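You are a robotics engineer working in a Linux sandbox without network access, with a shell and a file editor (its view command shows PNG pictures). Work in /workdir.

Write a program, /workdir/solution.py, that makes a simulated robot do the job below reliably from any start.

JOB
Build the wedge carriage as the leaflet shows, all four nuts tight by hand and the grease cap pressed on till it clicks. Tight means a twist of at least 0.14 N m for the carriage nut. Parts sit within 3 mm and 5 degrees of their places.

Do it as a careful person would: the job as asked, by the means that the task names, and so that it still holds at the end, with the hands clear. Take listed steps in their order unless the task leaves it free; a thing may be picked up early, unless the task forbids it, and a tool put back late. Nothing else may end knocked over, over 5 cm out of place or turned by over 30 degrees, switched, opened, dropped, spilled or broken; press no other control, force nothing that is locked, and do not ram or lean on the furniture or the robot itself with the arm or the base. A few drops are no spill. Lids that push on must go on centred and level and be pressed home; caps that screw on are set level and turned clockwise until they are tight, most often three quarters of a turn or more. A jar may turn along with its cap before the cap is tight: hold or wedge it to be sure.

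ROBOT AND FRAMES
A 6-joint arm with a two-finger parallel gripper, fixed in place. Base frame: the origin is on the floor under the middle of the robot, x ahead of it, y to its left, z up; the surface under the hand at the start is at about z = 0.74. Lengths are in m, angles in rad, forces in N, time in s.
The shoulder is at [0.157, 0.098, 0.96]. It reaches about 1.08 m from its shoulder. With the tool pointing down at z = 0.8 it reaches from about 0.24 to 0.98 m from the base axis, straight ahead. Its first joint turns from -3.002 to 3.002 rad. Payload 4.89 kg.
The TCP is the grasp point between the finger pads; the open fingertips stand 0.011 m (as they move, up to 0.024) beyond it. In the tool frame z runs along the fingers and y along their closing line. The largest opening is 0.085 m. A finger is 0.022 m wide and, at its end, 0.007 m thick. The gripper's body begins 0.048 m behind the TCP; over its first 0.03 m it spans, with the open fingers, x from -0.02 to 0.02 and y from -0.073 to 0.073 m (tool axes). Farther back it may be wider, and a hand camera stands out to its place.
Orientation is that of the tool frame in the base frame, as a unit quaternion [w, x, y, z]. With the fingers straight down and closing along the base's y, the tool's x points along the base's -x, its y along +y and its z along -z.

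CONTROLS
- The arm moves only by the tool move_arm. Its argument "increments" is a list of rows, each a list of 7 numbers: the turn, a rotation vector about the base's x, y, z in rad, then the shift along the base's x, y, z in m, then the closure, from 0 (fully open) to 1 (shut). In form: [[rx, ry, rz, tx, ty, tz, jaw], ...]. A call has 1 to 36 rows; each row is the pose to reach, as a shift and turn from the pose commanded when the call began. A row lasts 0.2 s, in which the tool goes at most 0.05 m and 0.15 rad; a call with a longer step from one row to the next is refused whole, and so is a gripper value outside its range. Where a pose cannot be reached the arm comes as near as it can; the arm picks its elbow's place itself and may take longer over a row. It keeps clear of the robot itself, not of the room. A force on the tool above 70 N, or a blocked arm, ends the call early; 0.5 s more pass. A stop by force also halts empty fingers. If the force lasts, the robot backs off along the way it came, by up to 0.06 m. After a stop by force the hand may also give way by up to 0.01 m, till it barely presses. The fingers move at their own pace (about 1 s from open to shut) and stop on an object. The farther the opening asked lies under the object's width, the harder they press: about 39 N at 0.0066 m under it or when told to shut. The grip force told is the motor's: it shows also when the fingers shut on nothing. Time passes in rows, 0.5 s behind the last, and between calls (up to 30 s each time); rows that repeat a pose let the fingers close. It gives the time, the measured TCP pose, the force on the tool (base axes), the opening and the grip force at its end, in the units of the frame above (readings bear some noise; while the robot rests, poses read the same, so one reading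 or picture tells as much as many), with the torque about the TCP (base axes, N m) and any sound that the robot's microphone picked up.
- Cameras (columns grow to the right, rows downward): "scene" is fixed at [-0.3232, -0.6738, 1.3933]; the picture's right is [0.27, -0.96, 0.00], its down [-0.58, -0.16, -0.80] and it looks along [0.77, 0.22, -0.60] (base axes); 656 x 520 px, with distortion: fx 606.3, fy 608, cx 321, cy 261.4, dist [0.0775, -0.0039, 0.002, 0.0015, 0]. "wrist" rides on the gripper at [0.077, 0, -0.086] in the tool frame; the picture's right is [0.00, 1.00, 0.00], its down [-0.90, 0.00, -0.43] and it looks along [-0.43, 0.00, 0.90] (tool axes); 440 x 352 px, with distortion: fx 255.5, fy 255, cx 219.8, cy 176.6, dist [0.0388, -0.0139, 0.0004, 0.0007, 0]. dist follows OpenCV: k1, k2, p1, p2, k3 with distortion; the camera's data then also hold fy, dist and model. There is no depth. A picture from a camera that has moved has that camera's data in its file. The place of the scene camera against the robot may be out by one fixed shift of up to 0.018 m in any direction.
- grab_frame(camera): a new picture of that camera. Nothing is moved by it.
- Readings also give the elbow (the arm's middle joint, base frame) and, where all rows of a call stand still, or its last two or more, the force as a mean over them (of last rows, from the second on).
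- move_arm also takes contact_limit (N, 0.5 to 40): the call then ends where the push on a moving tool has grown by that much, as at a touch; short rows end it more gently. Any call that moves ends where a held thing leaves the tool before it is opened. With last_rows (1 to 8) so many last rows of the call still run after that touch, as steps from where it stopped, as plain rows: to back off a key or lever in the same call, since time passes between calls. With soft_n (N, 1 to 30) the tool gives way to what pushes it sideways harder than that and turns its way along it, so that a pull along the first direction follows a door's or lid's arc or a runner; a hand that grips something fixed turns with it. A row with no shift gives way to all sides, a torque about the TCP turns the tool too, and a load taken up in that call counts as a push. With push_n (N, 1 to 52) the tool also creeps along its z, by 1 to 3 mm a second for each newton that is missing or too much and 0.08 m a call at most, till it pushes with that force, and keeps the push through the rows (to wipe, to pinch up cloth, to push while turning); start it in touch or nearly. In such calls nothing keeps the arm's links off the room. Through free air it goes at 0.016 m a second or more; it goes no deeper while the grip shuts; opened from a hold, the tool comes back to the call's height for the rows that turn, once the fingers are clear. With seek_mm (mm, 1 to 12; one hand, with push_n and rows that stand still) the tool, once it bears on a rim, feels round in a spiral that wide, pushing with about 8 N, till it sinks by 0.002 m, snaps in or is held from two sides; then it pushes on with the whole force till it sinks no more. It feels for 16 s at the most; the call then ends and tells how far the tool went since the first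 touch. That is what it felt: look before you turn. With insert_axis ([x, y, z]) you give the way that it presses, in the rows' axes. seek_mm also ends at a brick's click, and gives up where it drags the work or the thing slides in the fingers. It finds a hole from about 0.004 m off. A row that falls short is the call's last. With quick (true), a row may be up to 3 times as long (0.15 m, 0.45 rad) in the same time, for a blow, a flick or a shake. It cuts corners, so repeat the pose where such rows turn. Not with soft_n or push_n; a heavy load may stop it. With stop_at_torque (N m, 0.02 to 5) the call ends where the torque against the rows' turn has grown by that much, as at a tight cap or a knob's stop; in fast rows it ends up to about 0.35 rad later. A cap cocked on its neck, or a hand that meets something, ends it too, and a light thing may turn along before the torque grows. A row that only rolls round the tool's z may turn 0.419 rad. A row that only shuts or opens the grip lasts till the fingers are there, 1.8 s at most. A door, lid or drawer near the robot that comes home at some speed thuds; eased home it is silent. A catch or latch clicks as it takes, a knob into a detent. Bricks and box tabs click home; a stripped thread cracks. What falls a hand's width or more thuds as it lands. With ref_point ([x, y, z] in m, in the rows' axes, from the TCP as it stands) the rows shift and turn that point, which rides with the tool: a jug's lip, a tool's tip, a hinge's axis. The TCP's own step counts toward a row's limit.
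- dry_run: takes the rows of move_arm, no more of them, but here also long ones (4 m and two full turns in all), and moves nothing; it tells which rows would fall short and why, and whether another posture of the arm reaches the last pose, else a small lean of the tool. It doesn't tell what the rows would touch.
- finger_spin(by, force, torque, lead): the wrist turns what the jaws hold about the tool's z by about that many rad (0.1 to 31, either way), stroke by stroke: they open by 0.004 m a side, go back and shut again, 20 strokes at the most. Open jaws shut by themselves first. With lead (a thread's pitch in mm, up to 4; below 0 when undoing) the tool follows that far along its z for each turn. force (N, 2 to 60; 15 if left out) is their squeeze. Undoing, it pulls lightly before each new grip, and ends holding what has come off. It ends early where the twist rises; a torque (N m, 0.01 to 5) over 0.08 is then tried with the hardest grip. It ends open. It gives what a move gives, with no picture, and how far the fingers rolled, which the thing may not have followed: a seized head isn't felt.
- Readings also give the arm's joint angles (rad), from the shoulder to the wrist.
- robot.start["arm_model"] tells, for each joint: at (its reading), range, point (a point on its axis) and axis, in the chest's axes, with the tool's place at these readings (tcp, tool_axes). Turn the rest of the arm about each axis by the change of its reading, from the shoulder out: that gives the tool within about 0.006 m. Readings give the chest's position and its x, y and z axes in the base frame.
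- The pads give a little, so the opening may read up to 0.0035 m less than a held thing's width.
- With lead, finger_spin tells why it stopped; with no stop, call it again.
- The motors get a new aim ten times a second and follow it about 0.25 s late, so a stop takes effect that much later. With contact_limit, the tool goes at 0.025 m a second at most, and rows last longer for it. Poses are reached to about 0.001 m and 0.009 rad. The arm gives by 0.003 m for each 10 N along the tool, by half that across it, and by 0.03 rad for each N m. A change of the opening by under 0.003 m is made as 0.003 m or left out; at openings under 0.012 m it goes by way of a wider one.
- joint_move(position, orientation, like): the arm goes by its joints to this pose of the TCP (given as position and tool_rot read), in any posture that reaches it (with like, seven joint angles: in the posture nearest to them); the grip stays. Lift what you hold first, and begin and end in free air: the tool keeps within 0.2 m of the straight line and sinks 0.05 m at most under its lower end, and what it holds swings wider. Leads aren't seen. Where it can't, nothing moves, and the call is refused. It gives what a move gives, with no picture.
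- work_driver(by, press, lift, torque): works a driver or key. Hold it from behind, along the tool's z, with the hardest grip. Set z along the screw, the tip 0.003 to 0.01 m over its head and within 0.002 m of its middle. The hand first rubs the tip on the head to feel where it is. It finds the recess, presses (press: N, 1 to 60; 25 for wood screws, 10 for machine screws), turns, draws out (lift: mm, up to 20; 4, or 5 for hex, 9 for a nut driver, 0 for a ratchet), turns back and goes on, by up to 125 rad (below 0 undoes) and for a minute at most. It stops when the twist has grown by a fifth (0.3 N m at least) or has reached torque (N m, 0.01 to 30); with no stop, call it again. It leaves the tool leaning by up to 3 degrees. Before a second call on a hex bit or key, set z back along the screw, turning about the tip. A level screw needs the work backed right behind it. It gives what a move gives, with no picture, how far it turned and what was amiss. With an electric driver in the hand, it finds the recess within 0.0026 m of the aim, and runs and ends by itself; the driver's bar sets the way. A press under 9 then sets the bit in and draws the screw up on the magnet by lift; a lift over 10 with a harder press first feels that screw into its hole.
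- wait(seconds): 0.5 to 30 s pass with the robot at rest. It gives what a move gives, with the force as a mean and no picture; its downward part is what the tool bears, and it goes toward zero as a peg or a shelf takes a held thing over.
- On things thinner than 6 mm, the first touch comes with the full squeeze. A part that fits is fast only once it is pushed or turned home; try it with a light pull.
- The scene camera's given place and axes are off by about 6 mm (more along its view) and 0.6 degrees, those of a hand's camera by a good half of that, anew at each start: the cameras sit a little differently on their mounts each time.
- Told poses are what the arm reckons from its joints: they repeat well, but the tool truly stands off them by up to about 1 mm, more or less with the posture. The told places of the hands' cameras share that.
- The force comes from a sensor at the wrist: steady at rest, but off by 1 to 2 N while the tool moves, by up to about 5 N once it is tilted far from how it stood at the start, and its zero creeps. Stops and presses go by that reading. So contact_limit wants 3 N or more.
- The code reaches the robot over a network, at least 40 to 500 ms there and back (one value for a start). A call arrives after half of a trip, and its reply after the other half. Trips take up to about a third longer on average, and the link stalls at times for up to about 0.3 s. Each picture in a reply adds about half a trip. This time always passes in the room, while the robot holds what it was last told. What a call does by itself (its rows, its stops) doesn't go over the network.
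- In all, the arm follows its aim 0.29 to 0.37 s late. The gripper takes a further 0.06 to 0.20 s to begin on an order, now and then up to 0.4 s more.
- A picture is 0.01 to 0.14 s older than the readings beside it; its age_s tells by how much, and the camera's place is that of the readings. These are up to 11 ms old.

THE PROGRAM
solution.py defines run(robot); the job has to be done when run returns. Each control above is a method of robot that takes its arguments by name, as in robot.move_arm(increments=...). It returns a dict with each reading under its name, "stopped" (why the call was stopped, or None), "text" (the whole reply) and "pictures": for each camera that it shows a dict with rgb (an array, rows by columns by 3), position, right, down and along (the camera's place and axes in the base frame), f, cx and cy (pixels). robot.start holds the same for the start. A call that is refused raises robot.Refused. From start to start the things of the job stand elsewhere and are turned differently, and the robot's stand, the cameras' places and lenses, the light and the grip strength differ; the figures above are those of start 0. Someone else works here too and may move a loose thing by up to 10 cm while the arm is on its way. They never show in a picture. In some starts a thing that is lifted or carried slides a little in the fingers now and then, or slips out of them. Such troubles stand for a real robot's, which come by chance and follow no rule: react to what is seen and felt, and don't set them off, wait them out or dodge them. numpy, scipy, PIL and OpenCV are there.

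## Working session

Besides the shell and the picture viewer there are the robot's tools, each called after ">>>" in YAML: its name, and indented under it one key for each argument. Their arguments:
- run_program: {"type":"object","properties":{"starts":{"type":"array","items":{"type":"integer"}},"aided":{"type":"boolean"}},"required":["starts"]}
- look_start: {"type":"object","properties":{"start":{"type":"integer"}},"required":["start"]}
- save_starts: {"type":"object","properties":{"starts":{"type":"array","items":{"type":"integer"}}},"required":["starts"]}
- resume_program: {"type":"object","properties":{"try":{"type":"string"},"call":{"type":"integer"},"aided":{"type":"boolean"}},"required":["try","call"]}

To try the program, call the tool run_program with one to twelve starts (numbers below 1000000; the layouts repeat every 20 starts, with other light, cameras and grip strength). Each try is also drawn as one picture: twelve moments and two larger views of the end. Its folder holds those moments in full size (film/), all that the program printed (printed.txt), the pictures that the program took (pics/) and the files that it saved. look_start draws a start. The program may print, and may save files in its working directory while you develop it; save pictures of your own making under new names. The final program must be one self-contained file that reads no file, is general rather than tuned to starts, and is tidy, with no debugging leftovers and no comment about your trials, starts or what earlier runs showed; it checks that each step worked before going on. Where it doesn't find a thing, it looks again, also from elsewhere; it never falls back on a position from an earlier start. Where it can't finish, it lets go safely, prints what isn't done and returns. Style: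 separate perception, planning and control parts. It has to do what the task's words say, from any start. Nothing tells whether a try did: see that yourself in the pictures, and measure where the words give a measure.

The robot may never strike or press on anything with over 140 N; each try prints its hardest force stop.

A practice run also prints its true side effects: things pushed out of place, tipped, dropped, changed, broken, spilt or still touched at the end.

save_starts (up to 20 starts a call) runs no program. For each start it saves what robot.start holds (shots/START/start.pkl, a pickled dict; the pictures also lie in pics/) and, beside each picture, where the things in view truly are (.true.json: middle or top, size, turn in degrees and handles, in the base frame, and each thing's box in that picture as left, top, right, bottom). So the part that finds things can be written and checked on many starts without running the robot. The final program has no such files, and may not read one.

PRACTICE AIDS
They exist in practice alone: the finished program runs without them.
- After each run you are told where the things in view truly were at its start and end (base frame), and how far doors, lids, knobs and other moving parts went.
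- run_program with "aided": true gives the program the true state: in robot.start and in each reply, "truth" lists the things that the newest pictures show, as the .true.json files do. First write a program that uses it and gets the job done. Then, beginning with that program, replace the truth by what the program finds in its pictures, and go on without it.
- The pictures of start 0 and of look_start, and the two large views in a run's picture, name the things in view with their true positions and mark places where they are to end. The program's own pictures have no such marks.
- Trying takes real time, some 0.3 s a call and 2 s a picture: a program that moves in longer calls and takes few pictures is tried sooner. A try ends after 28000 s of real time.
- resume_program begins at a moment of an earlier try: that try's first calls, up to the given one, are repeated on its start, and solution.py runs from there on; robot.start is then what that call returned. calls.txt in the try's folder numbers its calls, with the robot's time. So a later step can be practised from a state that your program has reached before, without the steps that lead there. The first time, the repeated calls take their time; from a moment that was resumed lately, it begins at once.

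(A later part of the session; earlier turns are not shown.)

```bash
cd /workdir && cat src/f_job.py
```

```text
# ======================================================================================
# The job
# ======================================================================================

HIGH_Z, SURVEY_Z = BENCH_Z + 0.3, BENCH_Z + 0.21
SQUEEZE = 7 * MM
PRESS_FORCE, NUT_TORQUE, NUT_LEAD = 50, 0.25, 1.5
SEARCH = np.array([(0, 0), (0, 0), (0.7, 0), (-0.7, 0), (0, 0.7), (0, -0.7),
                   (1, 1), (-1, -1), (1, -1), (-1, 1), (0, 1.8), (0, -1.8)]) * MM


class Job:
    def __init__(self, robot):
        self.arm = Arm(robot)
        self.layout = Layout()
        self.reference = None       # the held part as the camera last showed it

    # ---- moving and looking -----------------------------------------------------------

    def obstacles(self):
        return Obstacles(self.layout.solids())

    def travel(self, goal):
        arm = self.arm
        stopped = arm.follow(route(arm.aim, goal, arm.opening, self.obstacles(), arm.held))
        if not stopped and np.linalg.norm((arm.pose - goal)[:3, 3]) > 2.5 * MM:
            stopped = arm.go(goal)
        self.check_grip()
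        if stopped:
            raise Setback(f"the arm was stopped on its way: {stopped}")

    def rise(self):
        arm = self.arm
        arm.go(raised(arm.aim, arm.opening, arm.held), 0.015)
        self.check_grip()

    def look_from(self, poses):
        pictures = []
        for pose in poses:
            if not self.arm.held:
                self.arm.opening = FULL_OPENING
            self.travel(pose)
            picture = self.arm.look()
            pictures.append(picture.without([self.arm.held.at(picture.tool).corners] if self.arm.held else []))
        return pictures

    def look_at(self, place, distance, turns=(-1.2, 0, 1.2)):
        views = views_of(place, turns, distance, self.obstacles())
        if views and posture(self.arm.aim).roll < 0:
            views.reverse()
        return self.look_from(views)

    def clear_views(self, poses):
        obstacles = self.obstacles()
        return [pose for pose in poses if obstacles.room(pose, FULL_OPENING) > 0.02]

    # ---- getting to know the bench ----------------------------------------------------

    def find_plate(self):
        """Looks down from high up, to one side and the other, till the plate shows."""
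        self.arm.go(shifted(self.arm.aim, UP * max(0.0, HIGH_Z - self.arm.aim[2, 3])))
        first = outward(self.arm.aim[:3, 3])
        toward = -np.sign(first + 0.6)
        for distance, step in itertools.product((0.5, 0.7), (0, 1, 2, -1, 3, -2, 4)):
            direction = first + 0.4 * toward * step
            pictures = self.look_from([make_pose(polar(distance, direction, HIGH_Z), tool_axes(direction))])
            self.layout.plate = Sight(pictures, polar(distance, direction, 0), 0.45, 0.0015).plate()
            if self.layout.plate:
                return
        raise Setback("the carriage plate wasn't found")

    def find_leaflet(self):
        """It stands tall, so it is looked for from over its top."""
        direction, pictures = outward(self.layout.plate.middle), []
        for distance, spread, turned in ((0.8, 0.4, 1.57), (0.66, -0.7, 0.0), (0.8, 0.9, -1.57)):
            pictures += self.look_from(sweep(distance, direction, spread, HIGH_Z, turned))
            self.layout.leaflet = Sight(pictures, polar(0.8, direction, 0), 0.6, 0.0015).leaflet()
            if self.layout.leaflet:
                return
        raise Setback("the leaflet wasn't found")

    def calibrate(self):
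        plate = self.layout.plate
        pictures = self.look_from(self.clear_views(calibration_views(plate)))
        mount, pose, match = fit_mount(plate.pose, pictures)
        note("calibrated", len(pictures), mount[:3, 3], pose[:3, 3], bearing(pose[:, 0]) / DEG, round(match, 2))  #dev
        if match < 0.6:
            raise Setback("the pictures of the plate don't agree")
        self.arm.mount, plate.pose = mount, flat_pose(*pose[:2, 3], BENCH_Z, bearing(pose[:, 0]))

    def gauge(self):
        """Touches the plate, so that heights on it are known as the arm reads them."""
        arm, plate = self.arm, self.layout.plate
        tool = make_pose(carry(plate.pose, (0, 0, PLATE_TOP + finger_reach(0))), tool_axes(outward(plate.middle)))
        arm.opening = 0.0
        self.travel(shifted(tool, 0.06 * UP))
        if arm.feel(shifted(tool, 6 * MM * UP), 5, 5 * MM) or not arm.feel(shifted(tool, -4 * MM * UP)):
            raise Setback("the plate's top isn't at the height that the pictures show")
        plate.pose[2, 3] += (arm.pose - tool)[2, 3]
        note("gauged", plate.pose[2, 3])  #dev
        self.rise()

    def survey(self, other_way=False):
        direction, turned = outward(self.layout.plate.middle), -1.57 if other_way else 1.57
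        poses = sweep(0.55, direction, 1.1, SURVEY_Z, turned)
        for pose in sweep(0.8, direction, -0.9, SURVEY_Z, -turned):
            poses += self.clear_views([pose, shifted(pose, (HIGH_Z - SURVEY_Z) * UP)])[:1]
        pictures = self.look_from(self.clear_views(poses))
        Sight(pictures, polar(0.55, direction, 0), 0.72, 0.0015).take_stock(self.layout)

    def check_plate(self, picture):
        """Whether the plate still is where it was; if not, it is found again."""
        layout, plate = self.layout, self.layout.plate
        covers = [thing.corners for thing in layout.fitted + [self.arm.held.at(picture.tool)]]
        fit = fit_shape(PLATE.faces, plate.pose, [picture.without(covers)], (0.002, 0.002, 0, 0, 0, 0.01), (4, 2, 1.5))
        note("   plate", np.round(difference(fit.pose, plate.pose)[[0, 1, 5]] * 1000, 2), round(fit.match, 2), fit.points)  #dev
        if fit.points < 40 or fit.match > 0.4 and apart(fit.pose[:, 3], plate.pose[:, 3]) < 1.5 * MM:
            return True
        pictures = self.look_at(plate.middle, 0.19)
        found = Sight(pictures, plate.middle, 0.35, 0.0015).plate() or plate
        fit = fit_shape(PLATE.faces, found.pose, pictures, (0.004, 0.004, 0.001, 0, 0, 0.03))
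        note("   plate again", np.round(difference(fit.pose, plate.pose)[[0, 1, 5]] * 1000, 2), round(fit.match, 2), fit.points)  #dev
        if fit.match < 0.4:
            raise Setback("the plate isn't where it was")
        plate.pose = flat_pose(*fit.pose[:2, 3], plate.pose[2, 3], bearing(fit.pose[:, 0]))
        return False

    # ---- finding a part ---------------------------------------------------------------

    def search(self, guess, distance, half, cell):
        """The likest part of its kind that a few new pictures show round a guess, or None."""
        kind = guess.kind
        sight = Sight(self.look_at(guess.middle, distance), guess.middle, half, cell)
        found = sight.parts(kind, self.layout, (0.0,) + kind.toppled)
        if guess.worth > 1 and not (found and found[0].worth > 0.7):
            found = sorted(found + [sight.again(guess)], key=lambda thing: -thing.worth)
        note("  search", kind.name, distance, " ".join(f"{'' if t.upright else 'L'}{t.worth:.2f}({t.middle[0]:.4f},{t.middle[1]:.4f},{t.middle[2]:.4f})" for t in found[:4]))  #dev
        return found[0] if found and found[0].worth > 0.55 else None

    def locate(self, slot):
        """A loose part for this slot, seen from close by."""
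        kind, layout = slot.kind, self.layout
        surveys = 0
        for _ in range(10):
            guesses = [thing for thing in layout.loose if thing.kind is kind]
            if not guesses:
                if surveys == 2:
                    break
                surveys += 1
                self.survey(other_way=surveys == 1)
                continue
            guess = max(guesses, key=lambda thing: thing.worth + 0.3 * thing.upright)
            layout.loose.remove(guess)
            thing = self.search(guess, 0.08 if kind.is_bar else 0.06, 0.11 if kind.is_bar else 0.055, 0.0007)
            if thing:
                layout.loose.append(thing)
                return thing
            nearby = self.search(guess, 0.19, 0.22, 0.0012)
            if nearby and apart(nearby.middle, guess.middle) > 0.01:
                layout.loose.append(nearby)
        raise Setback(f"no {kind.name} was found")

    # ---- taking it --------------------------------------------------------------------

    def pick(self, thing, grasp):
        arm = self.arm
        arm.opening = grasp.opening
        self.travel(raised(grasp.tool, grasp.opening))
        arm.grip(grasp.opening)
        clear = raised(grasp.tool, grasp.opening, level=thing.corners[:, 2].max() + 8 * MM)
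        if arm.feel(clear, 6, 5 * MM) or arm.feel(grasp.tool, 6, 3 * MM):
            raise Setback(f"the fingers met something beside the {thing.kind.name}")
        arm.grip(grasp.width - SQUEEZE)
        held = thing.at(inverse(arm.pose))
        if thing.kind.is_bar:
            held.pose = squared(held.pose)
        held.pose[:3, 3] -= (0, held.middle[1], 0)
        sound = -4.5 * MM < arm.width - grasp.width < 2.5 * MM
        if sound and thing.upright:
            picture = arm.look()
            self.reference = held_fit(held, picture)
            shift = image_shift(held, self.reference.pose, picture)
            sound = self.reference.match > 0.4 and shift < 5
            note("  picked", thing.kind.name, "w", arm.width, "at", np.round(thing.at(inverse(arm.pose)).middle * 1000, 2), "fit", np.round(difference(self.reference.pose, held.pose) * 1000, 1), round(self.reference.match, 2), self.reference.points, "shift", round(shift, 1))  #dev
        if not sound:
            arm.grip(grasp.opening)
            raise Setback(f"the {thing.kind.name} isn't between the fingers as it should be")
        self.layout.loose.remove(thing)
        arm.held = held
        self.rise()

    def check_grip(self):
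        arm = self.arm
        if arm.held and arm.width < arm.opening + 1.5 * MM:
            lost, arm.held = arm.held.at(arm.pose), None
            self.layout.loose.append(Thing(lost.kind, flat_pose(*lost.middle[:2], BENCH_Z), 2.0))
            raise Setback(f"the {lost.kind.name} has slipped out of the fingers")

    def check_slide(self, picture):
        """Whether the held part still sits as it did. A bar's new pose is taken over."""
        held, before = self.arm.held, Thing(self.arm.held.kind, self.reference.pose)
        fit = held_fit(before, picture)
        if held.kind.is_bar and fit.match < 0.8 * self.reference.match:
            fit = max(fit, held_fit(before, picture, (20, 12, 6, 3, 1.5, 1.5)), key=lambda fit: fit.match)
        shift = image_shift(before, fit.pose, picture)
        note("   slide", np.round(difference(fit.pose, before.pose) * 1000, 1), round(fit.match, 2), "shift", round(shift, 1))  #dev
        if fit.match < 0.45 or shift > 3 and not held.kind.is_bar:
            raise Setback(f"the {held.kind.name} has shifted in the fingers")
        if shift < 1.5 or not held.kind.is_bar:
            return True
        held.pose, self.reference = fit.pose @ inverse(before.pose) @ held.pose, fit
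        return False

    def let_go(self):
        self.arm.held = None
        self.arm.grip(self.arm.width + 0.01)
        self.rise()

    def set_down(self, landing):
        arm = self.arm
        self.travel(raised(landing, arm.opening, arm.held))
        if not (arm.feel(shifted(landing, 8 * MM * UP), 5, 5 * MM) or arm.feel(shifted(landing, -6 * MM * UP))):
            self.check_grip()
            raise Setback(f"the {arm.held.kind.name} didn't meet the bench")
        self.layout.loose.append(Thing(arm.held.kind, arm.pose @ arm.held.pose, 2.0))
        self.let_go()

    def draw_nearer(self, thing, opening, start, end):
        arm = self.arm
        arm.opening = opening
        self.travel(raised(start, opening))
        if arm.feel(start, 6, 4 * MM):
            raise Setback(f"the fingers met something behind the {thing.kind.name}")
        arm.follow([shifted(start, share * (end - start)[:3, 3]) for share in np.linspace(0, 1, 25)], contact_limit=20)
        thing.pose, thing.worth = shifted(thing.pose, (arm.aim - start)[:3, 3]), 2.0
        arm.go(shifted(arm.aim, 0.004 * heading(outward(start[:3, 3]))))
        self.rise()

    def fetch(self, slot):
        """Takes a part for this slot squarely; one that lies badly is first put right."""
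        for _ in range(5):
            thing = self.locate(slot)
            grasp = square_grasp(thing, slot, self.layout)
            if grasp:
                return self.pick(thing, grasp)
            plan = regrasp(thing, self.layout)
            hook = hooking(thing, self.layout) if thing.kind.is_bar and not plan else None
            note("  rearrange", thing.kind.name, plan and (plan[0].tool[2, 2], plan[0].merit, plan[1][:3, 3], plan[1][2, 2]), hook and hook[1][2, 2])  #dev
            if plan:
                self.pick(thing, plan[0])
                self.set_down(plan[1])
            elif hook:
                self.draw_nearer(thing, *hook)
            else:
                thing.worth -= 0.5
                break
        raise Setback(f"the {slot.kind.name} can't be taken where it lies")

    # ---- putting it in ----------------------------------------------------------------

    def over_seat(self, slot):
        """How far the held part is over its seat."""
        return (self.arm.pose @ self.arm.held.pose - self.layout.plate.pose @ slot.pose)[2, 3]

    def line_up(self, slot, offset):
        """Brings the held part just over its mouth, and gives the tool's pose for its seat."""
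        arm = self.arm
        for _ in range(4):
            seat = fitting(slot, arm.held, self.layout)
            if seat is None:
                break
            seat = shifted(seat, self.layout.plate.pose[:3, :2] @ offset)
            over = shifted(seat, (slot.mouth - slot.seat + 5 * MM) * UP)
            if np.linalg.norm(difference(over, arm.aim)[[0, 1, 3, 4, 5]] * (1, 1, 0.1, 0.1, 0.1)) > 6 * MM:
                self.travel(raised(over, arm.opening, arm.held))
            touched = arm.feel(over, 5, 5 * MM)
            self.check_grip()
            picture = arm.look()
            if self.check_slide(picture) and self.check_plate(picture) and not touched:
                return seat
            arm.rise(6 * MM)
        raise Setback(f"the {slot.kind.name} couldn't be lined up")

    def insert(self, slot):
        arm, kind = self.arm, slot.kind
        inside = slot.mouth - slot.seat - 3 * MM
        for count, offset in enumerate(SEARCH if kind.is_bar else np.zeros((3, 2))):
            seat = self.line_up(slot, offset)
            goal = shifted(seat, (slot.short - (0 if kind is SHIM else 2 * MM)) * UP)
            touched = arm.feel(shifted(seat, max(inside - MM, slot.short - 2 * MM) * UP), 4)
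            note("   entering", np.round(offset * 1000, 1), touched, round(self.over_seat(slot) * 1000, 1), "inside", inside * 1000, arm.force)  #dev
            if kind is NUT and touched:
                return
            if touched and not kind.is_bar and self.over_seat(slot) > inside:
                arm.push(12, seek_mm=2 + count)
                note("   sought", round(self.over_seat(slot) * 1000, 1), np.round(difference(arm.pose, seat) * 1000, 1))  #dev
                goal[:2, 3] = arm.aim[:2, 3]
            if self.over_seat(slot) < inside and (not kind.is_bar or self.check_slide(arm.look())):
                for force in (6, 10):
                    if self.over_seat(slot) > slot.short + MM:
                        arm.feel(goal, force, 3 * MM)
                note("   down", round(self.over_seat(slot) * 1000, 1), arm.force)  #dev
                if self.over_seat(slot) < max(slot.short + 3 * MM, inside - 0.01):
                    return
            arm.rise(inside + 0.011 - self.over_seat(slot))
        raise Setback(f"the {kind.name} didn't go in")

    def screw_on(self, slot):
        arm = self.arm
        for _ in range(6):
            if arm.spin(NUT_TORQUE, NUT_LEAD):
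                break
        else:
            raise Setback("the nut didn't get tight")
        if arm.width < NUT.width + 5 * MM:
            raise Setback("the nut came off its stud")

    def proud(self, slot):
        """How far the part under the fingertips stands over its seat."""
        top = self.layout.plate.pose[2, 3] + slot.seat + slot.kind.height
        return self.arm.pose[2, 3] - finger_reach(self.arm.width) - top

    def seat(self, slot):
        """Feels whether the part is home, and presses a push fit there."""
        arm, kind = self.arm, slot.kind
        tool = pressing(slot, self.layout)
        arm.opening = kind.straddle
        self.travel(raised(tool, kind.straddle))
        arm.grip(kind.straddle)
        near = shifted(tool, (slot.short * (kind in PUSH_FITS) + 5 * MM) * UP)
        touched = arm.feel(near, 5, 5 * MM) or arm.feel(shifted(tool, -3 * MM * UP))
        note("   touch", touched, round(self.proud(slot) * 1000, 2), arm.force)  #dev
        if touched and kind in PUSH_FITS and self.proud(slot) < slot.mouth - slot.seat - 2 * MM:
            for force in (PRESS_FORCE, PRESS_FORCE + 2):
                arm.push(force)
                note("   pressed", round(self.proud(slot) * 1000, 2), arm.force)  #dev
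                if self.proud(slot) < 0.8 * MM:
                    break
        proud = self.proud(slot)
        self.rise()
        if not touched or abs(proud) > 1.2 * MM:
            self.layout.loose.append(Thing(kind, shifted(self.layout.plate.pose @ slot.pose, proud * UP), 2.0))
            raise Setback(f"the {kind.name} isn't home")

    def fill(self, slot):
        self.fetch(slot)
        self.insert(slot)
        if slot.kind is NUT:
            self.screw_on(slot)
        self.let_go()
        self.seat(slot)
        self.layout.filled.append(slot)

    # ---- the whole of it --------------------------------------------------------------

    def free_hand(self):
        """Leaves the hand empty and up; what it holds goes on the bench."""
        arm = self.arm
        for _ in range(3):
            try:
                self.rise()
                if not arm.held:
                    return
                spots = free_spots(self.layout, arm.pose[:3, 3], None, 0.07 if arm.held.kind.is_bar else 0.02)
                landing = setting_down(arm.held, arm.width, levelling(arm.held), spots, self.obstacles())
                if landing is not None:
                    self.set_down(landing)
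            except Setback as setback:
                print(setback)

    def persist(self, step, *arguments, tries=6):
        for _ in range(tries):
            try:
                step(*arguments)
                return True
            except (Setback, self.arm.robot.Refused) as setback:
                print(setback)
                note("SETBACK", setback)  #dev
                self.free_hand()
        return False

    def prepare(self):
        self.find_plate()
        self.find_leaflet()
        self.calibrate()
        self.gauge()
        self.survey()

    def build(self):
        """Fills the slots in the leaflet's order; tells those that are left."""
        if self.layout.bench or self.persist(self.prepare, tries=3):
            for slot in SLOTS[len(self.layout.filled):]:
                checkpoint(self)  #dev
                if not self.persist(self.fill, slot):
                    break
        self.arm.go(raised(self.arm.aim, self.arm.opening, level=TRAVEL_Z + 0.06))
        return [slot for slot in SLOTS if slot not in self.layout.filled]


def run(robot):
    job = Job(robot)
    restore(job)  #dev
    left = job.build()
    if left:
        print("Not done:", ", ".join(slot.kind.name for slot in left))
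    else:
        print("The wedge carriage is built.")
```

```bash
cd /workdir && cat src/e_arm.py src/z_dev.py
```

```text
# ======================================================================================
# Control
# ======================================================================================

STIFFNESS = 2600        # N/m, along the tool
TOLD_MOUNT = make_pose((0.077, 0, -0.0855), Rotation.from_matrix(
    np.array([[0, 1, 0], [-0.9026, 0, -0.4304], [-0.4304, 0, 0.9026]]).T).as_matrix())


class Setback(Exception):
    """A step didn't work."""


class Arm:
    """The robot's controls, in terms of poses."""

    def __init__(self, robot):
        self.robot = robot
        self.reading = robot.start
        self.opening = self.width
        self.mount = TOLD_MOUNT
        self.aim = self.pose
        self.held = None        # the part between the fingers, in the tool's frame

    @property
    def pose(self):
        w, x, y, z = self.reading["tool_rot"]
        return make_pose(self.reading["position"], Rotation.from_quat([x, y, z, w]).as_matrix())

    @property
    def width(self):
        return self.reading["width"]

    @property
    def force(self):
        return np.array(self.reading["contact_force"])

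    def follow(self, poses, **options):
        """Goes through poses; tells why it was stopped, if it was."""
        closure = float(np.clip(1 - self.opening / FULL_OPENING, 0, 1))
        for first in range(0, len(poses), 36):
            some, start = poses[first:first + 36], self.aim
            rows = [[*turn_of(pose[:3, :3] @ start[:3, :3].T).tolist(), *(pose - start)[:3, 3].tolist(), closure]
                    for pose in some]
            self.reading = self.robot.move_arm(increments=rows, **options)
            self._track(start, some)
            note("     move", len(rows), options, self.reading["stopped"], "F", self.force, "w", self.width, "off", np.round(difference(self.pose, some[-1]) * 1000, 1), extra_text(self.reading))  #dev
            if self.reading["stopped"]:
                break
        return self.reading["stopped"]

    def _track(self, start, poses):
        """Keeps up with the pose that the robot counts the next move from."""
        self.aim = poses[-1]
        if self.reading["stopped"]:
            self.aim = min(poses, key=lambda pose: np.linalg.norm((pose - self.pose)[:3, 3])).copy()
            self.aim[2, 3] = self.pose[2, 3]
        error = difference(self.pose, self.aim)
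        if "is now the measured one" in self.reading["text"]:
            self.aim = self.pose
        elif np.linalg.norm(error[:3]) > 2.5 * MM or np.linalg.norm(error[3:]) > 0.03:
            self.aim = shifted(self.pose, -UP * self.force[2] / STIFFNESS * (self.force[2] > 3))
        elif np.linalg.norm(self.force) < 8 and np.linalg.norm((start - self.aim)[:3, 3]) > 0.02:
            self.aim = nudged(self.aim, 0.3 * error)

    def go(self, pose, stride=0.045, **options):
        return self.follow(path(self.aim, pose, stride), **options)

    def feel(self, pose, force=5, stride=2 * MM):
        """Moves slowly till it is there or touches something; tells whether it touched."""
        return self.go(pose, stride, contact_limit=force) is not None

    def rise(self, by):
        self.go(shifted(self.aim, by * UP), 0.01)

    def push(self, force, **options):
        self.follow([self.aim] * (2 if options else 15), push_n=force, **options)
        self.aim = shifted(self.pose, -UP * self.force[2] / STIFFNESS)

    def grip(self, opening):
        self.opening = opening
        self.follow([self.aim])

    def spin(self, torque, lead):
        """Screws on what is between the fingers; tells how far it went and whether it got tight."""
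        self.reading = self.robot.finger_spin(by=31, torque=torque, lead=lead)
        self.aim, self.opening, self.held = self.pose, self.width, None
        note("     spin", self.reading["stopped"], self.reading["fingers rolled"], "w", self.width, "z", self.pose[2, 3], extra_text(self.reading))  #dev
        return "twist at the wrist rose" in self.reading["text"]

    def look(self):
        shot = self.robot.grab_frame(camera="wrist")["pictures"]["wrist"]
        camera = Rotation.from_matrix(np.c_[shot["right"], shot["down"], shot["along"]]).as_matrix()
        tool = make_pose(self.reading["position"], camera @ TOLD_MOUNT[:3, :3].T)
        keep(shot, tool, self.mount, self.width)  #dev
        return Picture(shot, tool, self.mount, self.width)


# ---- dev only
import pickle, os, glob, time
np.set_printoptions(precision=4, suppress=True, linewidth=200)
cv2.setNumThreads(1)
DEV = dict(pics=0, job=None, t0=time.time())
KINDS = {k.name: k for k in (PLATE, BOARD, LEAFLET, PAD, DOWEL, SHIM, SPACER, KEEPER, WASHER, NUT, BUSH, CAP)}
RESUME = os.environ.get("RESUME") or (open("/workdir/resume.txt").read().strip() if os.path.exists("/workdir/resume.txt") else "")


def note(*items):
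    job = DEV["job"]
    if job is None:
        print(*items)
        return
    with open("notes.txt", "a") as f:
        print(f"[{job.arm.reading['time']:.0f}s p{DEV['pics']}]", *items, file=f)


def extra_text(reading):
    skip = ('time', 'position', 'tool_rot', 'contact_force', 'moment', 'width', 'finger_force', 'joint', 'elbow', 'chest', 'truth', 'mean force', 'stopped', 'stops so far', 'fingers rolled', 'strokes')
    return [l for l in reading['text'].split('\n') if l and not l.startswith(skip)] or ''


def keep(shot, tool, mount, width):
    os.makedirs("kept", exist_ok=True)
    pickle.dump((shot, tool, mount, width), open(f"kept/{DEV['pics']}.pkl", "wb"))
    DEV["pics"] += 1


def freeze(job):
    l, a = job.layout, job.arm
    pack = lambda t: t and (t.kind.name, t.pose, t.worth)
    return dict(time=a.reading["time"], mount=a.mount, aim=a.aim, opening=a.opening, fixed=[pack(t) for t in (l.plate, l.board, l.leaflet)],
                loose=[pack(t) for t in l.loose], filled=len(l.filled), bench=l.bench.__dict__)


def thaw(state, l):
    unpack = lambda t: t and Thing(KINDS[t[0]], t[1], t[2])
    l.plate, l.board, l.leaflet = map(unpack, state["fixed"])
    l.loose, l.filled = list(map(unpack, state["loose"])), SLOTS[:state["filled"]]
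    l.bench = TopView.__new__(TopView)
    l.bench.__dict__ = state["bench"]
    return l


def checkpoint(job):
    n = len(job.layout.filled)
    note(f"SLOT {n} {SLOTS[n].kind.name} real {time.time() - DEV['t0']:.0f} cpu {time.process_time():.0f}")
    pickle.dump(freeze(job), open(f"state{n}.pkl", "wb"))


def restore(job):
    DEV["job"] = job
    if job.arm.robot.start["time"] > 1:
        states = [pickle.load(open(f, "rb")) for f in glob.glob(f"/workdir/{RESUME}/state*.pkl")]
        state = min(states, key=lambda s: abs(s["time"] - job.arm.robot.start["time"]))
        thaw(state, job.layout)
        job.arm.mount, job.arm.aim, job.arm.opening = state["mount"], state["aim"], state["opening"]
```

```bash
cd /workdir && cat src/d_plan.py
```

```text
# ======================================================================================
# Planning
# ======================================================================================

ARM_AXIS = np.array([0.06, 0.0, 0.96])
ARM_LENGTH, WRIST_ASIDE, WRIST_OUT, WRIST_BACK = 0.817, 0.1335, 0.1, 0.242
ROLL_LIMIT = 2.97
FULL_OPENING = 0.085
TRAVEL_Z = BENCH_Z + STUD_TOP + 13 * MM
POINTING_DOWN = np.diag([-1.0, 1.0, -1.0])


def tool_axes(yaw, lean=(0, 0, 0)):
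    """The tool pointing down, its camera behind it as seen along the yaw, and then leant."""
    return turn(lean) @ turn(yaw * UP) @ POINTING_DOWN


def pitched(yaw, pitch):
    """The tool with its fingers tipped forward about their closing line."""
    return tool_axes(yaw, -pitch * heading(yaw + np.pi / 2))


def outward(place):
    return bearing(np.asarray(place)[:3] - ARM_AXIS)


def polar(distance, direction, z):
    return np.r_[(ARM_AXIS + distance * heading(direction))[:2], z]


# ---- what the arm can reach, and what it would touch ----------------------------------

@dataclass
class Posture:
    spare: float            # the length that the arm has left
    swing: float            # its first joint
    roll: float             # its last joint
    joints: np.ndarray      # points within the wrist's joints and the forearm


def posture(tool):
    wrist = tool[:3, 3] - WRIST_BACK * tool[:3, 2] - ARM_AXIS
    swing = bearing(wrist) - np.arcsin(min(1.0, WRIST_ASIDE / np.hypot(*wrist[:2])))
    aside = heading(swing + np.pi / 2)
    out = np.cross(tool[:3, 2], aside)
    out /= np.linalg.norm(out)
    bend = wrist - WRIST_OUT * out
    forearm = bend - WRIST_ASIDE * aside
    return Posture(ARM_LENGTH - np.linalg.norm(forearm), swing, np.arctan2(out @ tool[:3, 1], -out @ tool[:3, 0]),
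                   ARM_AXIS + np.array([wrist, bend, forearm, 0.85 * forearm, 0.7 * forearm]))


def reachable(tool):
    arm = posture(tool)
    return arm.spare > 0.012 and abs(arm.roll) < ROLL_LIMIT and apart(tool[:3, 3], ARM_AXIS) > 0.25


@functools.lru_cache(maxsize=None)
def hand_spheres(opening):
    """Rows of (x, y, z, radius) in the tool's frame: the fingers' skin, links, body and camera."""
    tip, half = finger_reach(opening), opening / 2
    skin = [(x * MM, side * (half + share * np.interp(back, (0, 16, 40), (7, 15, 18)) * MM), tip - back * MM, 0)
            for back in (0, 4, 9, 16, 24, 32, 40) for x in (-11, -5.5, 0, 5.5, 11)
            for share in (0, 0.5, 1) for side in SIDES if back == 0 or share == 1 or abs(x) == 11]
    links = [(0, side * y, z, 0.02) for side in SIDES
             for y, z in ((half + 0.004, tip - 0.052), (half / 2 + 0.03, -0.048), (0.053, -0.064), (0.015, -0.066))]
    body = [(0, 0, -0.1, 0.04), (0, 0, -0.145, 0.045), (0, 0, -0.19, 0.05), (0.082, 0, -0.098, 0.028),
            (0.05, 0, -0.11, 0.025)]
    return np.array(skin + links + body)


def skin_of(thing):
    """Points on a part, close enough to each other to tell what it would touch."""
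    corners = thing.corners
    if not thing.kind.is_bar:
        return corners[::2]
    return np.vstack([corners[i] + (corners[j] - corners[i]) * np.linspace(0, 1, 15)[:, None]
                      for i, j in ((0, 1), (3, 2), (4, 5), (7, 6))])


class Obstacles:
    def __init__(self, solids):
        self.solids = solids
        self.tops = np.array([solid.corners[:, 2].max() for solid in solids])

    def gap(self, points, radii=0.0):
        """How near spheres come to the obstacles that reach up to them."""
        lowest = (points[:, 2] - radii).min() - 0.5 * MM
        middle = points.mean(0)
        span = (np.linalg.norm(points - middle, axis=1) + radii).max() + 0.03
        return min([(solid.distances(points) - radii).min() for solid, top in zip(self.solids, self.tops)
                    if top > lowest and np.linalg.norm(solid.pose[:3, 3] - middle) < span + solid.half.sum()],
                   default=1.0)

    def room(self, tool, opening, held=None):
        """How near the arm, and what it holds, come to them; below zero if it can't get there."""
        if not reachable(tool):
            return -1.0
        spheres = hand_spheres(round(opening, 4))
        skin, rest = spheres[spheres[:, 3] == 0], spheres[spheres[:, 3] > 0]
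        gaps = [self.gap(carry(tool, skin[:, :3])),
                self.gap(np.vstack([carry(tool, rest[:, :3]), posture(tool).joints]), np.r_[rest[:, 3], [0.062] * 5])]
        return min(gaps + ([self.gap(skin_of(held.at(tool)))] if held else []))


# ---- ways through the air -------------------------------------------------------------

def lean_and_yaw(tool):
    """The inverse of tool_axes, with the yaw counted on as the last joint has it."""
    axis = np.cross(-UP, tool[:3, 2])
    lean = axis * np.arctan2(np.linalg.norm(axis), -tool[2, 2]) / (np.linalg.norm(axis) + 1e-12)
    arm = posture(tool)
    return lean, arm.swing - arm.roll + wrap(bearing(-turn(-lean) @ tool[:3, 0]) - arm.swing + arm.roll)


def path(start, end, stride=0.045):
    """Poses from one to the other: round the arm's axis, and never through the last joint's stop."""
    def numbers(tool):
        lean, yaw = lean_and_yaw(tool)
        return np.r_[apart(tool[:3, 3], ARM_AXIS), outward(tool[:3, 3]), tool[2, 3], lean, yaw]

    first, change = numbers(start), numbers(end) - numbers(start)
    length = np.linalg.norm(change[:3] * (1, max(first[0], first[0] + change[0]), 1))
    turning = np.linalg.norm(change[3:6]) + abs(change[6])
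    count = int(max(length / stride, turning / 0.14)) + 1
    steps = (first + change * (k + 1) / count for k in range(count))
    return [make_pose(polar(*n[:3]), tool_axes(n[6], n[3:6])) for n in steps]


def raised(tool, opening, held=None, level=TRAVEL_Z):
    """The same pose, high enough for the fingers and what they hold to be over this level."""
    points = np.vstack([hand_spheres(round(opening, 4))[:, :3]] + ([held.corners] if held else []))
    return shifted(tool, UP * max(0.0, level - carry(tool, points)[:, 2].min()))


def route(start, goal, opening, obstacles, held=None):
    """Up, across and down: the lowest and straightest way that is clear."""
    def drawn_in(tool, by):
        distance = apart(tool[:3, 3], ARM_AXIS)
        return make_pose(polar(max(distance - by, min(distance, 0.45)), outward(tool[:3, 3]), tool[2, 3]), tool[:3, :3])

    ways = []
    for lift, pull in ((0, 0), (0, 0.06), (0.06, 0.06), (0.03, 0.15), (0.12, 0.15), (0.22, 0.3)):
        over_start, over_goal = (raised(tool, opening, held, TRAVEL_Z + lift) for tool in (start, goal))
        stops = [over_start, drawn_in(over_start, pull), drawn_in(over_goal, pull), over_goal]
        across = [pose for leg in zip(stops, stops[1:]) for pose in path(*leg)]
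        room = min(obstacles.room(pose, opening, held) for pose in across)
        ways.append((room, path(start, over_start, 0.03) + across + path(over_goal, goal, 0.03)))
        if room > 0.01:
            break
    return max(ways, key=lambda way: way[0])[1]


# ---- where to look from ---------------------------------------------------------------

def view_of(target, turned, distance, obstacles):
    """A pose that shows a point from about this side and distance, or None."""
    direction = outward(target)
    for back, lean, extra in itertools.product((0, 0.04), (0, 0.2, 0.4, 0.6), (0, 0.4, -0.4)):
        axes = tool_axes(direction + turned + extra, -lean * heading(direction + np.pi / 2))
        tool = make_pose(target - (distance + back) * axes[:, 2], axes)
        if obstacles.room(tool, FULL_OPENING) > 0.012:
            return tool
    return None


def views_of(target, turns, distance, obstacles):
    views = (view_of(target, turned, distance, obstacles) for turned in turns)
    return [view for view in views if view is not None]


def sweep(distance, direction, spread, z, turned):
    """Poses along an arc round the arm's axis."""
    count = int(2 * abs(spread) * distance / 0.12) + 2
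    return [make_pose(polar(distance, angle, z), tool_axes(angle + turned))
            for angle in direction + np.linspace(-spread, spread, count)]


def calibration_views(plate):
    """Views of the plate that differ in height, turn and lean."""
    middle = carry(plate.pose, (0, 0.02, PLATE_TOP))
    views = []
    for height, turned, pitch, roll, aside in (
            (0.17, -1.4, 0, 0, 0), (0.09, -1.4, 0, 0, 0.06), (0.09, 0, 0, 0, -0.06), (0.15, 0, 0, 0.5, 0),
            (0.15, 0, 0.45, 0, 0), (0.15, 0, 0, -0.5, 0), (0.15, 0, -0.3, 0, 0), (0.17, 0, 0, 0, 0),
            (0.09, 0, 0, 0, 0.06), (0.09, 1.4, 0, 0, -0.06), (0.17, 1.4, 0, 0, 0), (0.17, 2.6, 0, 0, 0)):
        yaw = outward(middle) + turned
        left = heading(yaw + np.pi / 2)
        axes = tool_axes(yaw, roll * heading(yaw) - pitch * left)
        views.append(make_pose(middle - height * axes[:, 2] + aside * left, axes))
    return views


# ---- how to take a part, and where to leave it ----------------------------------------

@dataclass
class Grasp:
    tool: np.ndarray
    width: float
    opening: float          # on the way down
    merit: float


def grasp_of(point, yaw, width, obstacles, pitch=0.0, aside=0.0, depth=4 * MM):
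    """The grasp that has a point of the part this deep on the pads, or None if there is no room."""
    axes = pitched(yaw, pitch)
    tool = make_pose(point - axes @ (aside, 0, finger_reach(width) - depth), axes)
    if obstacles.room(tool, width) < 1.2 * MM:
        return None
    room, play = max((min(obstacles.room(tool, width + 2 * play), play, 6 * MM), play) for play in (7 * MM, 4 * MM, 2.5 * MM))
    if room < 1.2 * MM:
        return None
    return Grasp(tool, width, width + 2 * play, room - 0.5 * MM * abs(posture(tool).roll))


def square_grasp(thing, slot, layout):
    """The best grasp from straight above that lets the part be put in its slot, or None."""
    kind, obstacles = thing.kind, Obstacles(layout.solids(thing))
    if not thing.upright:
        return None
    step = np.pi if kind.is_bar else np.pi / 3 if kind is NUT else np.pi / 12
    grasps = []
    for yaw in bearing(thing.pose[:, 0]) + np.arange(0, 2 * np.pi - 1e-6, step):
        for along in (0, -0.008, 0.008, -0.02, 0.02) if kind.is_bar else (0,):
            grasp = grasp_of(carry(thing.pose, (along, 0, kind.tips + 4 * MM)), yaw, kind.width, obstacles)
            if grasp:
                grasp.merit -= 0.3 * abs(along)
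                grasps.append(grasp)
    return next((grasp for grasp in sorted(grasps, key=lambda grasp: -grasp.merit)
                 if fitting(slot, thing.at(inverse(grasp.tool)), layout) is not None), None)


def squared(pose):
    """A bar's pose in the hand once the pads have lined it up."""
    across = np.array([0.0, np.sign(pose[1, 1]), 0.0])
    along = pose[:3, 0] * (1, 0, 1) / np.hypot(pose[0, 0], pose[2, 0])
    return make_pose(pose[:3, 3], np.c_[along, across, np.cross(along, across)])


def levelling(held):
    """The pitch, within bounds, that brings the held part's axis nearest to upright."""
    return float(np.clip(wrap(np.arctan2(held.pose[0, 2], held.pose[2, 2]), np.pi), -0.6, 0.6))


def roomiest(tools, opening, short, layout):
    obstacles = Obstacles(layout.solids())
    rated = [(min(obstacles.room(shifted(tool, short * UP), opening), 8 * MM) - MM * abs(posture(tool).roll), tool)
             for tool in tools]
    merit, tool = max(rated, key=lambda item: item[0])
    return tool if merit > -0.1 else None


def fitting(slot, held, layout):
    """The tool's pose that has the held part on its seat, or None."""
    step = slot.kind.period if slot.kind.is_bar else np.pi / 2
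    across = 0.0 if slot.kind.is_bar else bearing(inverse(held.pose)[:, 0])
    tools = [layout.plate.pose @ slot.pose @ flat_pose(0, 0, 0, yaw - across) @ inverse(held.pose)
             for yaw in np.arange(0, 2 * np.pi - 1e-6, step)]
    return roomiest(tools, slot.kind.width + 8 * MM, slot.short, layout)


def pressing(slot, layout):
    """The tool's pose that has the fingertips on the seated part."""
    kind, seat = slot.kind, layout.plate.pose @ slot.pose
    place = carry(seat, (0, 0, kind.height + finger_reach(kind.straddle)))
    tools = [make_pose(place, tool_axes(bearing(seat[:, 0]) + k * np.pi / 2)) for k in range(4)]
    return roomiest(tools, kind.straddle, MM, layout)


def free_spots(layout, near, without, radius):
    """Bare places on the bench within easy reach, the handiest first."""
    view = layout.bench
    points = view.places(3)
    wood = view.mean("wood", view.footprint([ring(radius + 0.015, 0)], 0) == 0)[::3, ::3]
    distance = np.linalg.norm((points - ARM_AXIS)[..., :2], axis=-1)
    points = points[(wood > 0.75) & (distance > 0.42) & (distance < 0.82)]
    free = np.min([solid.distances(points + 5 * MM * UP) for solid in layout.solids(without)[1:]], 0)
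    merit = np.minimum(free, radius + 0.05) - 0.08 * np.linalg.norm(points - near, axis=1)
    spots = []
    for index in np.argsort(-merit):
        if len(spots) < 8 and 0.02 < free[index] < 0.2 and all(apart(points[index], spot) > 0.04 for spot in spots):
            spots.append(np.r_[points[index, :2], BENCH_Z])
    return spots


def setting_down(held, width, pitch, spots, obstacles):
    """The tool's pose, with this pitch, that has the held part touch the bench at a free spot; or None."""
    for spot in spots:
        rated = []
        for yaw in outward(spot) + np.arange(-150, 151, 30) * DEG:
            thing = held.at(make_pose(axes=pitched(yaw, pitch)))
            tool = make_pose(spot - np.r_[thing.middle[:2], thing.corners[:, 2].min()], pitched(yaw, pitch))
            room = min(obstacles.room(shifted(tool, 0.6 * MM * UP), opening, held) for opening in (width, width + 0.012))
            rated.append((min(room, 0.02) - MM * abs(posture(tool).roll), room, tool))
        _, room, tool = max(rated, key=lambda item: item[0])
        if room > 0.008:
            return tool
    return None


def closing_lines(thing):
    """(yaw of the tool, width, points to hold) for the ways in which a part can be pinched."""
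    kind, axis = thing.kind, thing.pose[:3, 2]
    heights = {DOWEL: (14, 9, 19), BUSH: (19,)}.get(kind, (kind.height / 2 / MM,))
    points = [carry(thing.pose, (0, 0, height * MM)) for height in heights]
    corners = 19.6 * MM if kind is NUT else kind.width
    if abs(axis[2]) < 0.9:
        lines = [(bearing(axis), corners, points), (bearing(axis) + np.pi / 2, kind.height, [thing.middle])]
    else:
        count = 1 if kind.is_bar else 12
        lines = [(bearing(thing.pose[:, 0]) + k * np.pi / count, corners if k % 4 else kind.width, points[::2])
                 for k in range(count)]
    return [(yaw + half, width, points) for yaw, width, points in lines for half in (0, np.pi)]


def regrasp(thing, layout):
    """(grasp, pose for setting down) that leave a part upright and handy, or else closer to that; or None."""
    kind, obstacles = thing.kind, Obstacles(layout.solids(thing))
    spots = free_spots(layout, thing.middle, thing, 0.07 if kind.is_bar else 0.02)
    pitches = np.arange(-60, 61, 10) * DEG
    options = []
    for (yaw, width, points), pitch in itertools.product(closing_lines(thing), pitches):
        axis = thing.pose[:3, 2] @ pitched(yaw, pitch)
        ends = []
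        for end in np.arange(-60, 61, 5) * DEG:
            rise = pitched(0, end)[2] @ axis
            tilt = np.arccos(np.clip(abs(rise) if kind in (DOWEL, NUT) else rise, -1, 1))
            if tilt < (DEG if thing.upright else kind.steady + DEG):
                ends.append((1 - 0.002 * tilt / max(kind.steady, DEG) - 0.002 * abs(end), end))
            elif thing.pose[2, 2] < -0.9 and abs(rise) < 0.4:
                ends.append((0.5 - 0.002 * abs(end), end))
            elif abs(end - pitch) < DEG:
                ends.append((0.0, end))
        for point, aside, depth in itertools.product(points, (0, -0.004, 0.004, -0.0075, 0.0075), (0.003, 0.005, 0.009)):
            grip = min(depth, 0.011 - abs(aside), 0.005) - 0.002 * abs(pitch)
            options += [(gain + grip, (point, yaw, width), (pitch, aside, depth), end) for gain, end in ends]

    best, grasps = None, {}
    for promise, line, hold, end in sorted(options, key=lambda option: -option[0]):
        if best and promise + 6 * MM < best[0]:
            break
        key = (*line[0], *line[1:], *hold)
        if key not in grasps:
            grasps[key] = grasp_of(*line, obstacles, *hold)
        grasp = grasps[key]
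        if grasp and (not best or promise + grasp.merit > best[0]):
            held = thing.at(inverse(grasp.tool))
            if clears_bench(held, grasp.width, end):
                landing = setting_down(held, grasp.width, end, spots, obstacles)
                if landing is not None:
                    best = promise + grasp.merit, grasp, landing
    return best and best[1:]


def clears_bench(held, width, pitch):
    """Whether the held part, not the hand, meets the bench first at this pitch."""
    up, spheres = pitched(0, pitch)[2], hand_spheres(round(width, 4))
    margins = np.where(spheres[:, 3] > 0, 9 * MM, 0.8 * MM)
    return (spheres[:, :3] @ up - spheres[:, 3] - margins).min() > (held.corners @ up).min()


def hooking(thing, layout):
    """(opening, start, end) for drawing a far bar nearer with the fingers behind it; or None."""
    obstacles, opening = Obstacles(layout.solids(thing)), 0.05
    away = thing.pose[:3, 1] * np.sign(thing.pose[:3, 1] @ heading(outward(thing.middle)))
    for stroke, lean, skew in itertools.product((0.11, 0.08, 0.05), np.arange(15, 56, 5) * DEG, (0, 0.15, -0.15, 0.3, -0.3)):
        for yaw, pitch in ((bearing(away) + skew, lean), (bearing(away) + skew + np.pi, -lean)):
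            axes = pitched(yaw, pitch)
            tips = np.array([(x, side * (opening / 2 + y), finger_reach(opening))
                             for x in (-0.011, 0.011) for y in (0, 0.007) for side in SIDES]) @ axes.T
            behind = thing.kind.width / 2 + (thing.kind.height - 3 * MM) * np.tan(lean) + 5 * MM - (tips @ away).min()
            start = make_pose(thing.pose[:3, 3] + behind * away + (3 * MM - tips[:, 2].min()) * UP, axes)
            if min(obstacles.room(start, opening), Obstacles(thing.solids).room(start, opening)) < 2 * MM:
                continue
            shifts = [-share * stroke * away for share in (0.25, 0.5, 0.75, 1)]
            if all(min(obstacles.gap(skin_of(thing) + shift + MM * UP), obstacles.room(shifted(start, shift), opening))
                   > 2 * MM for shift in shifts):
                return opening, start, shifted(start, shifts[-1])
    return None
```

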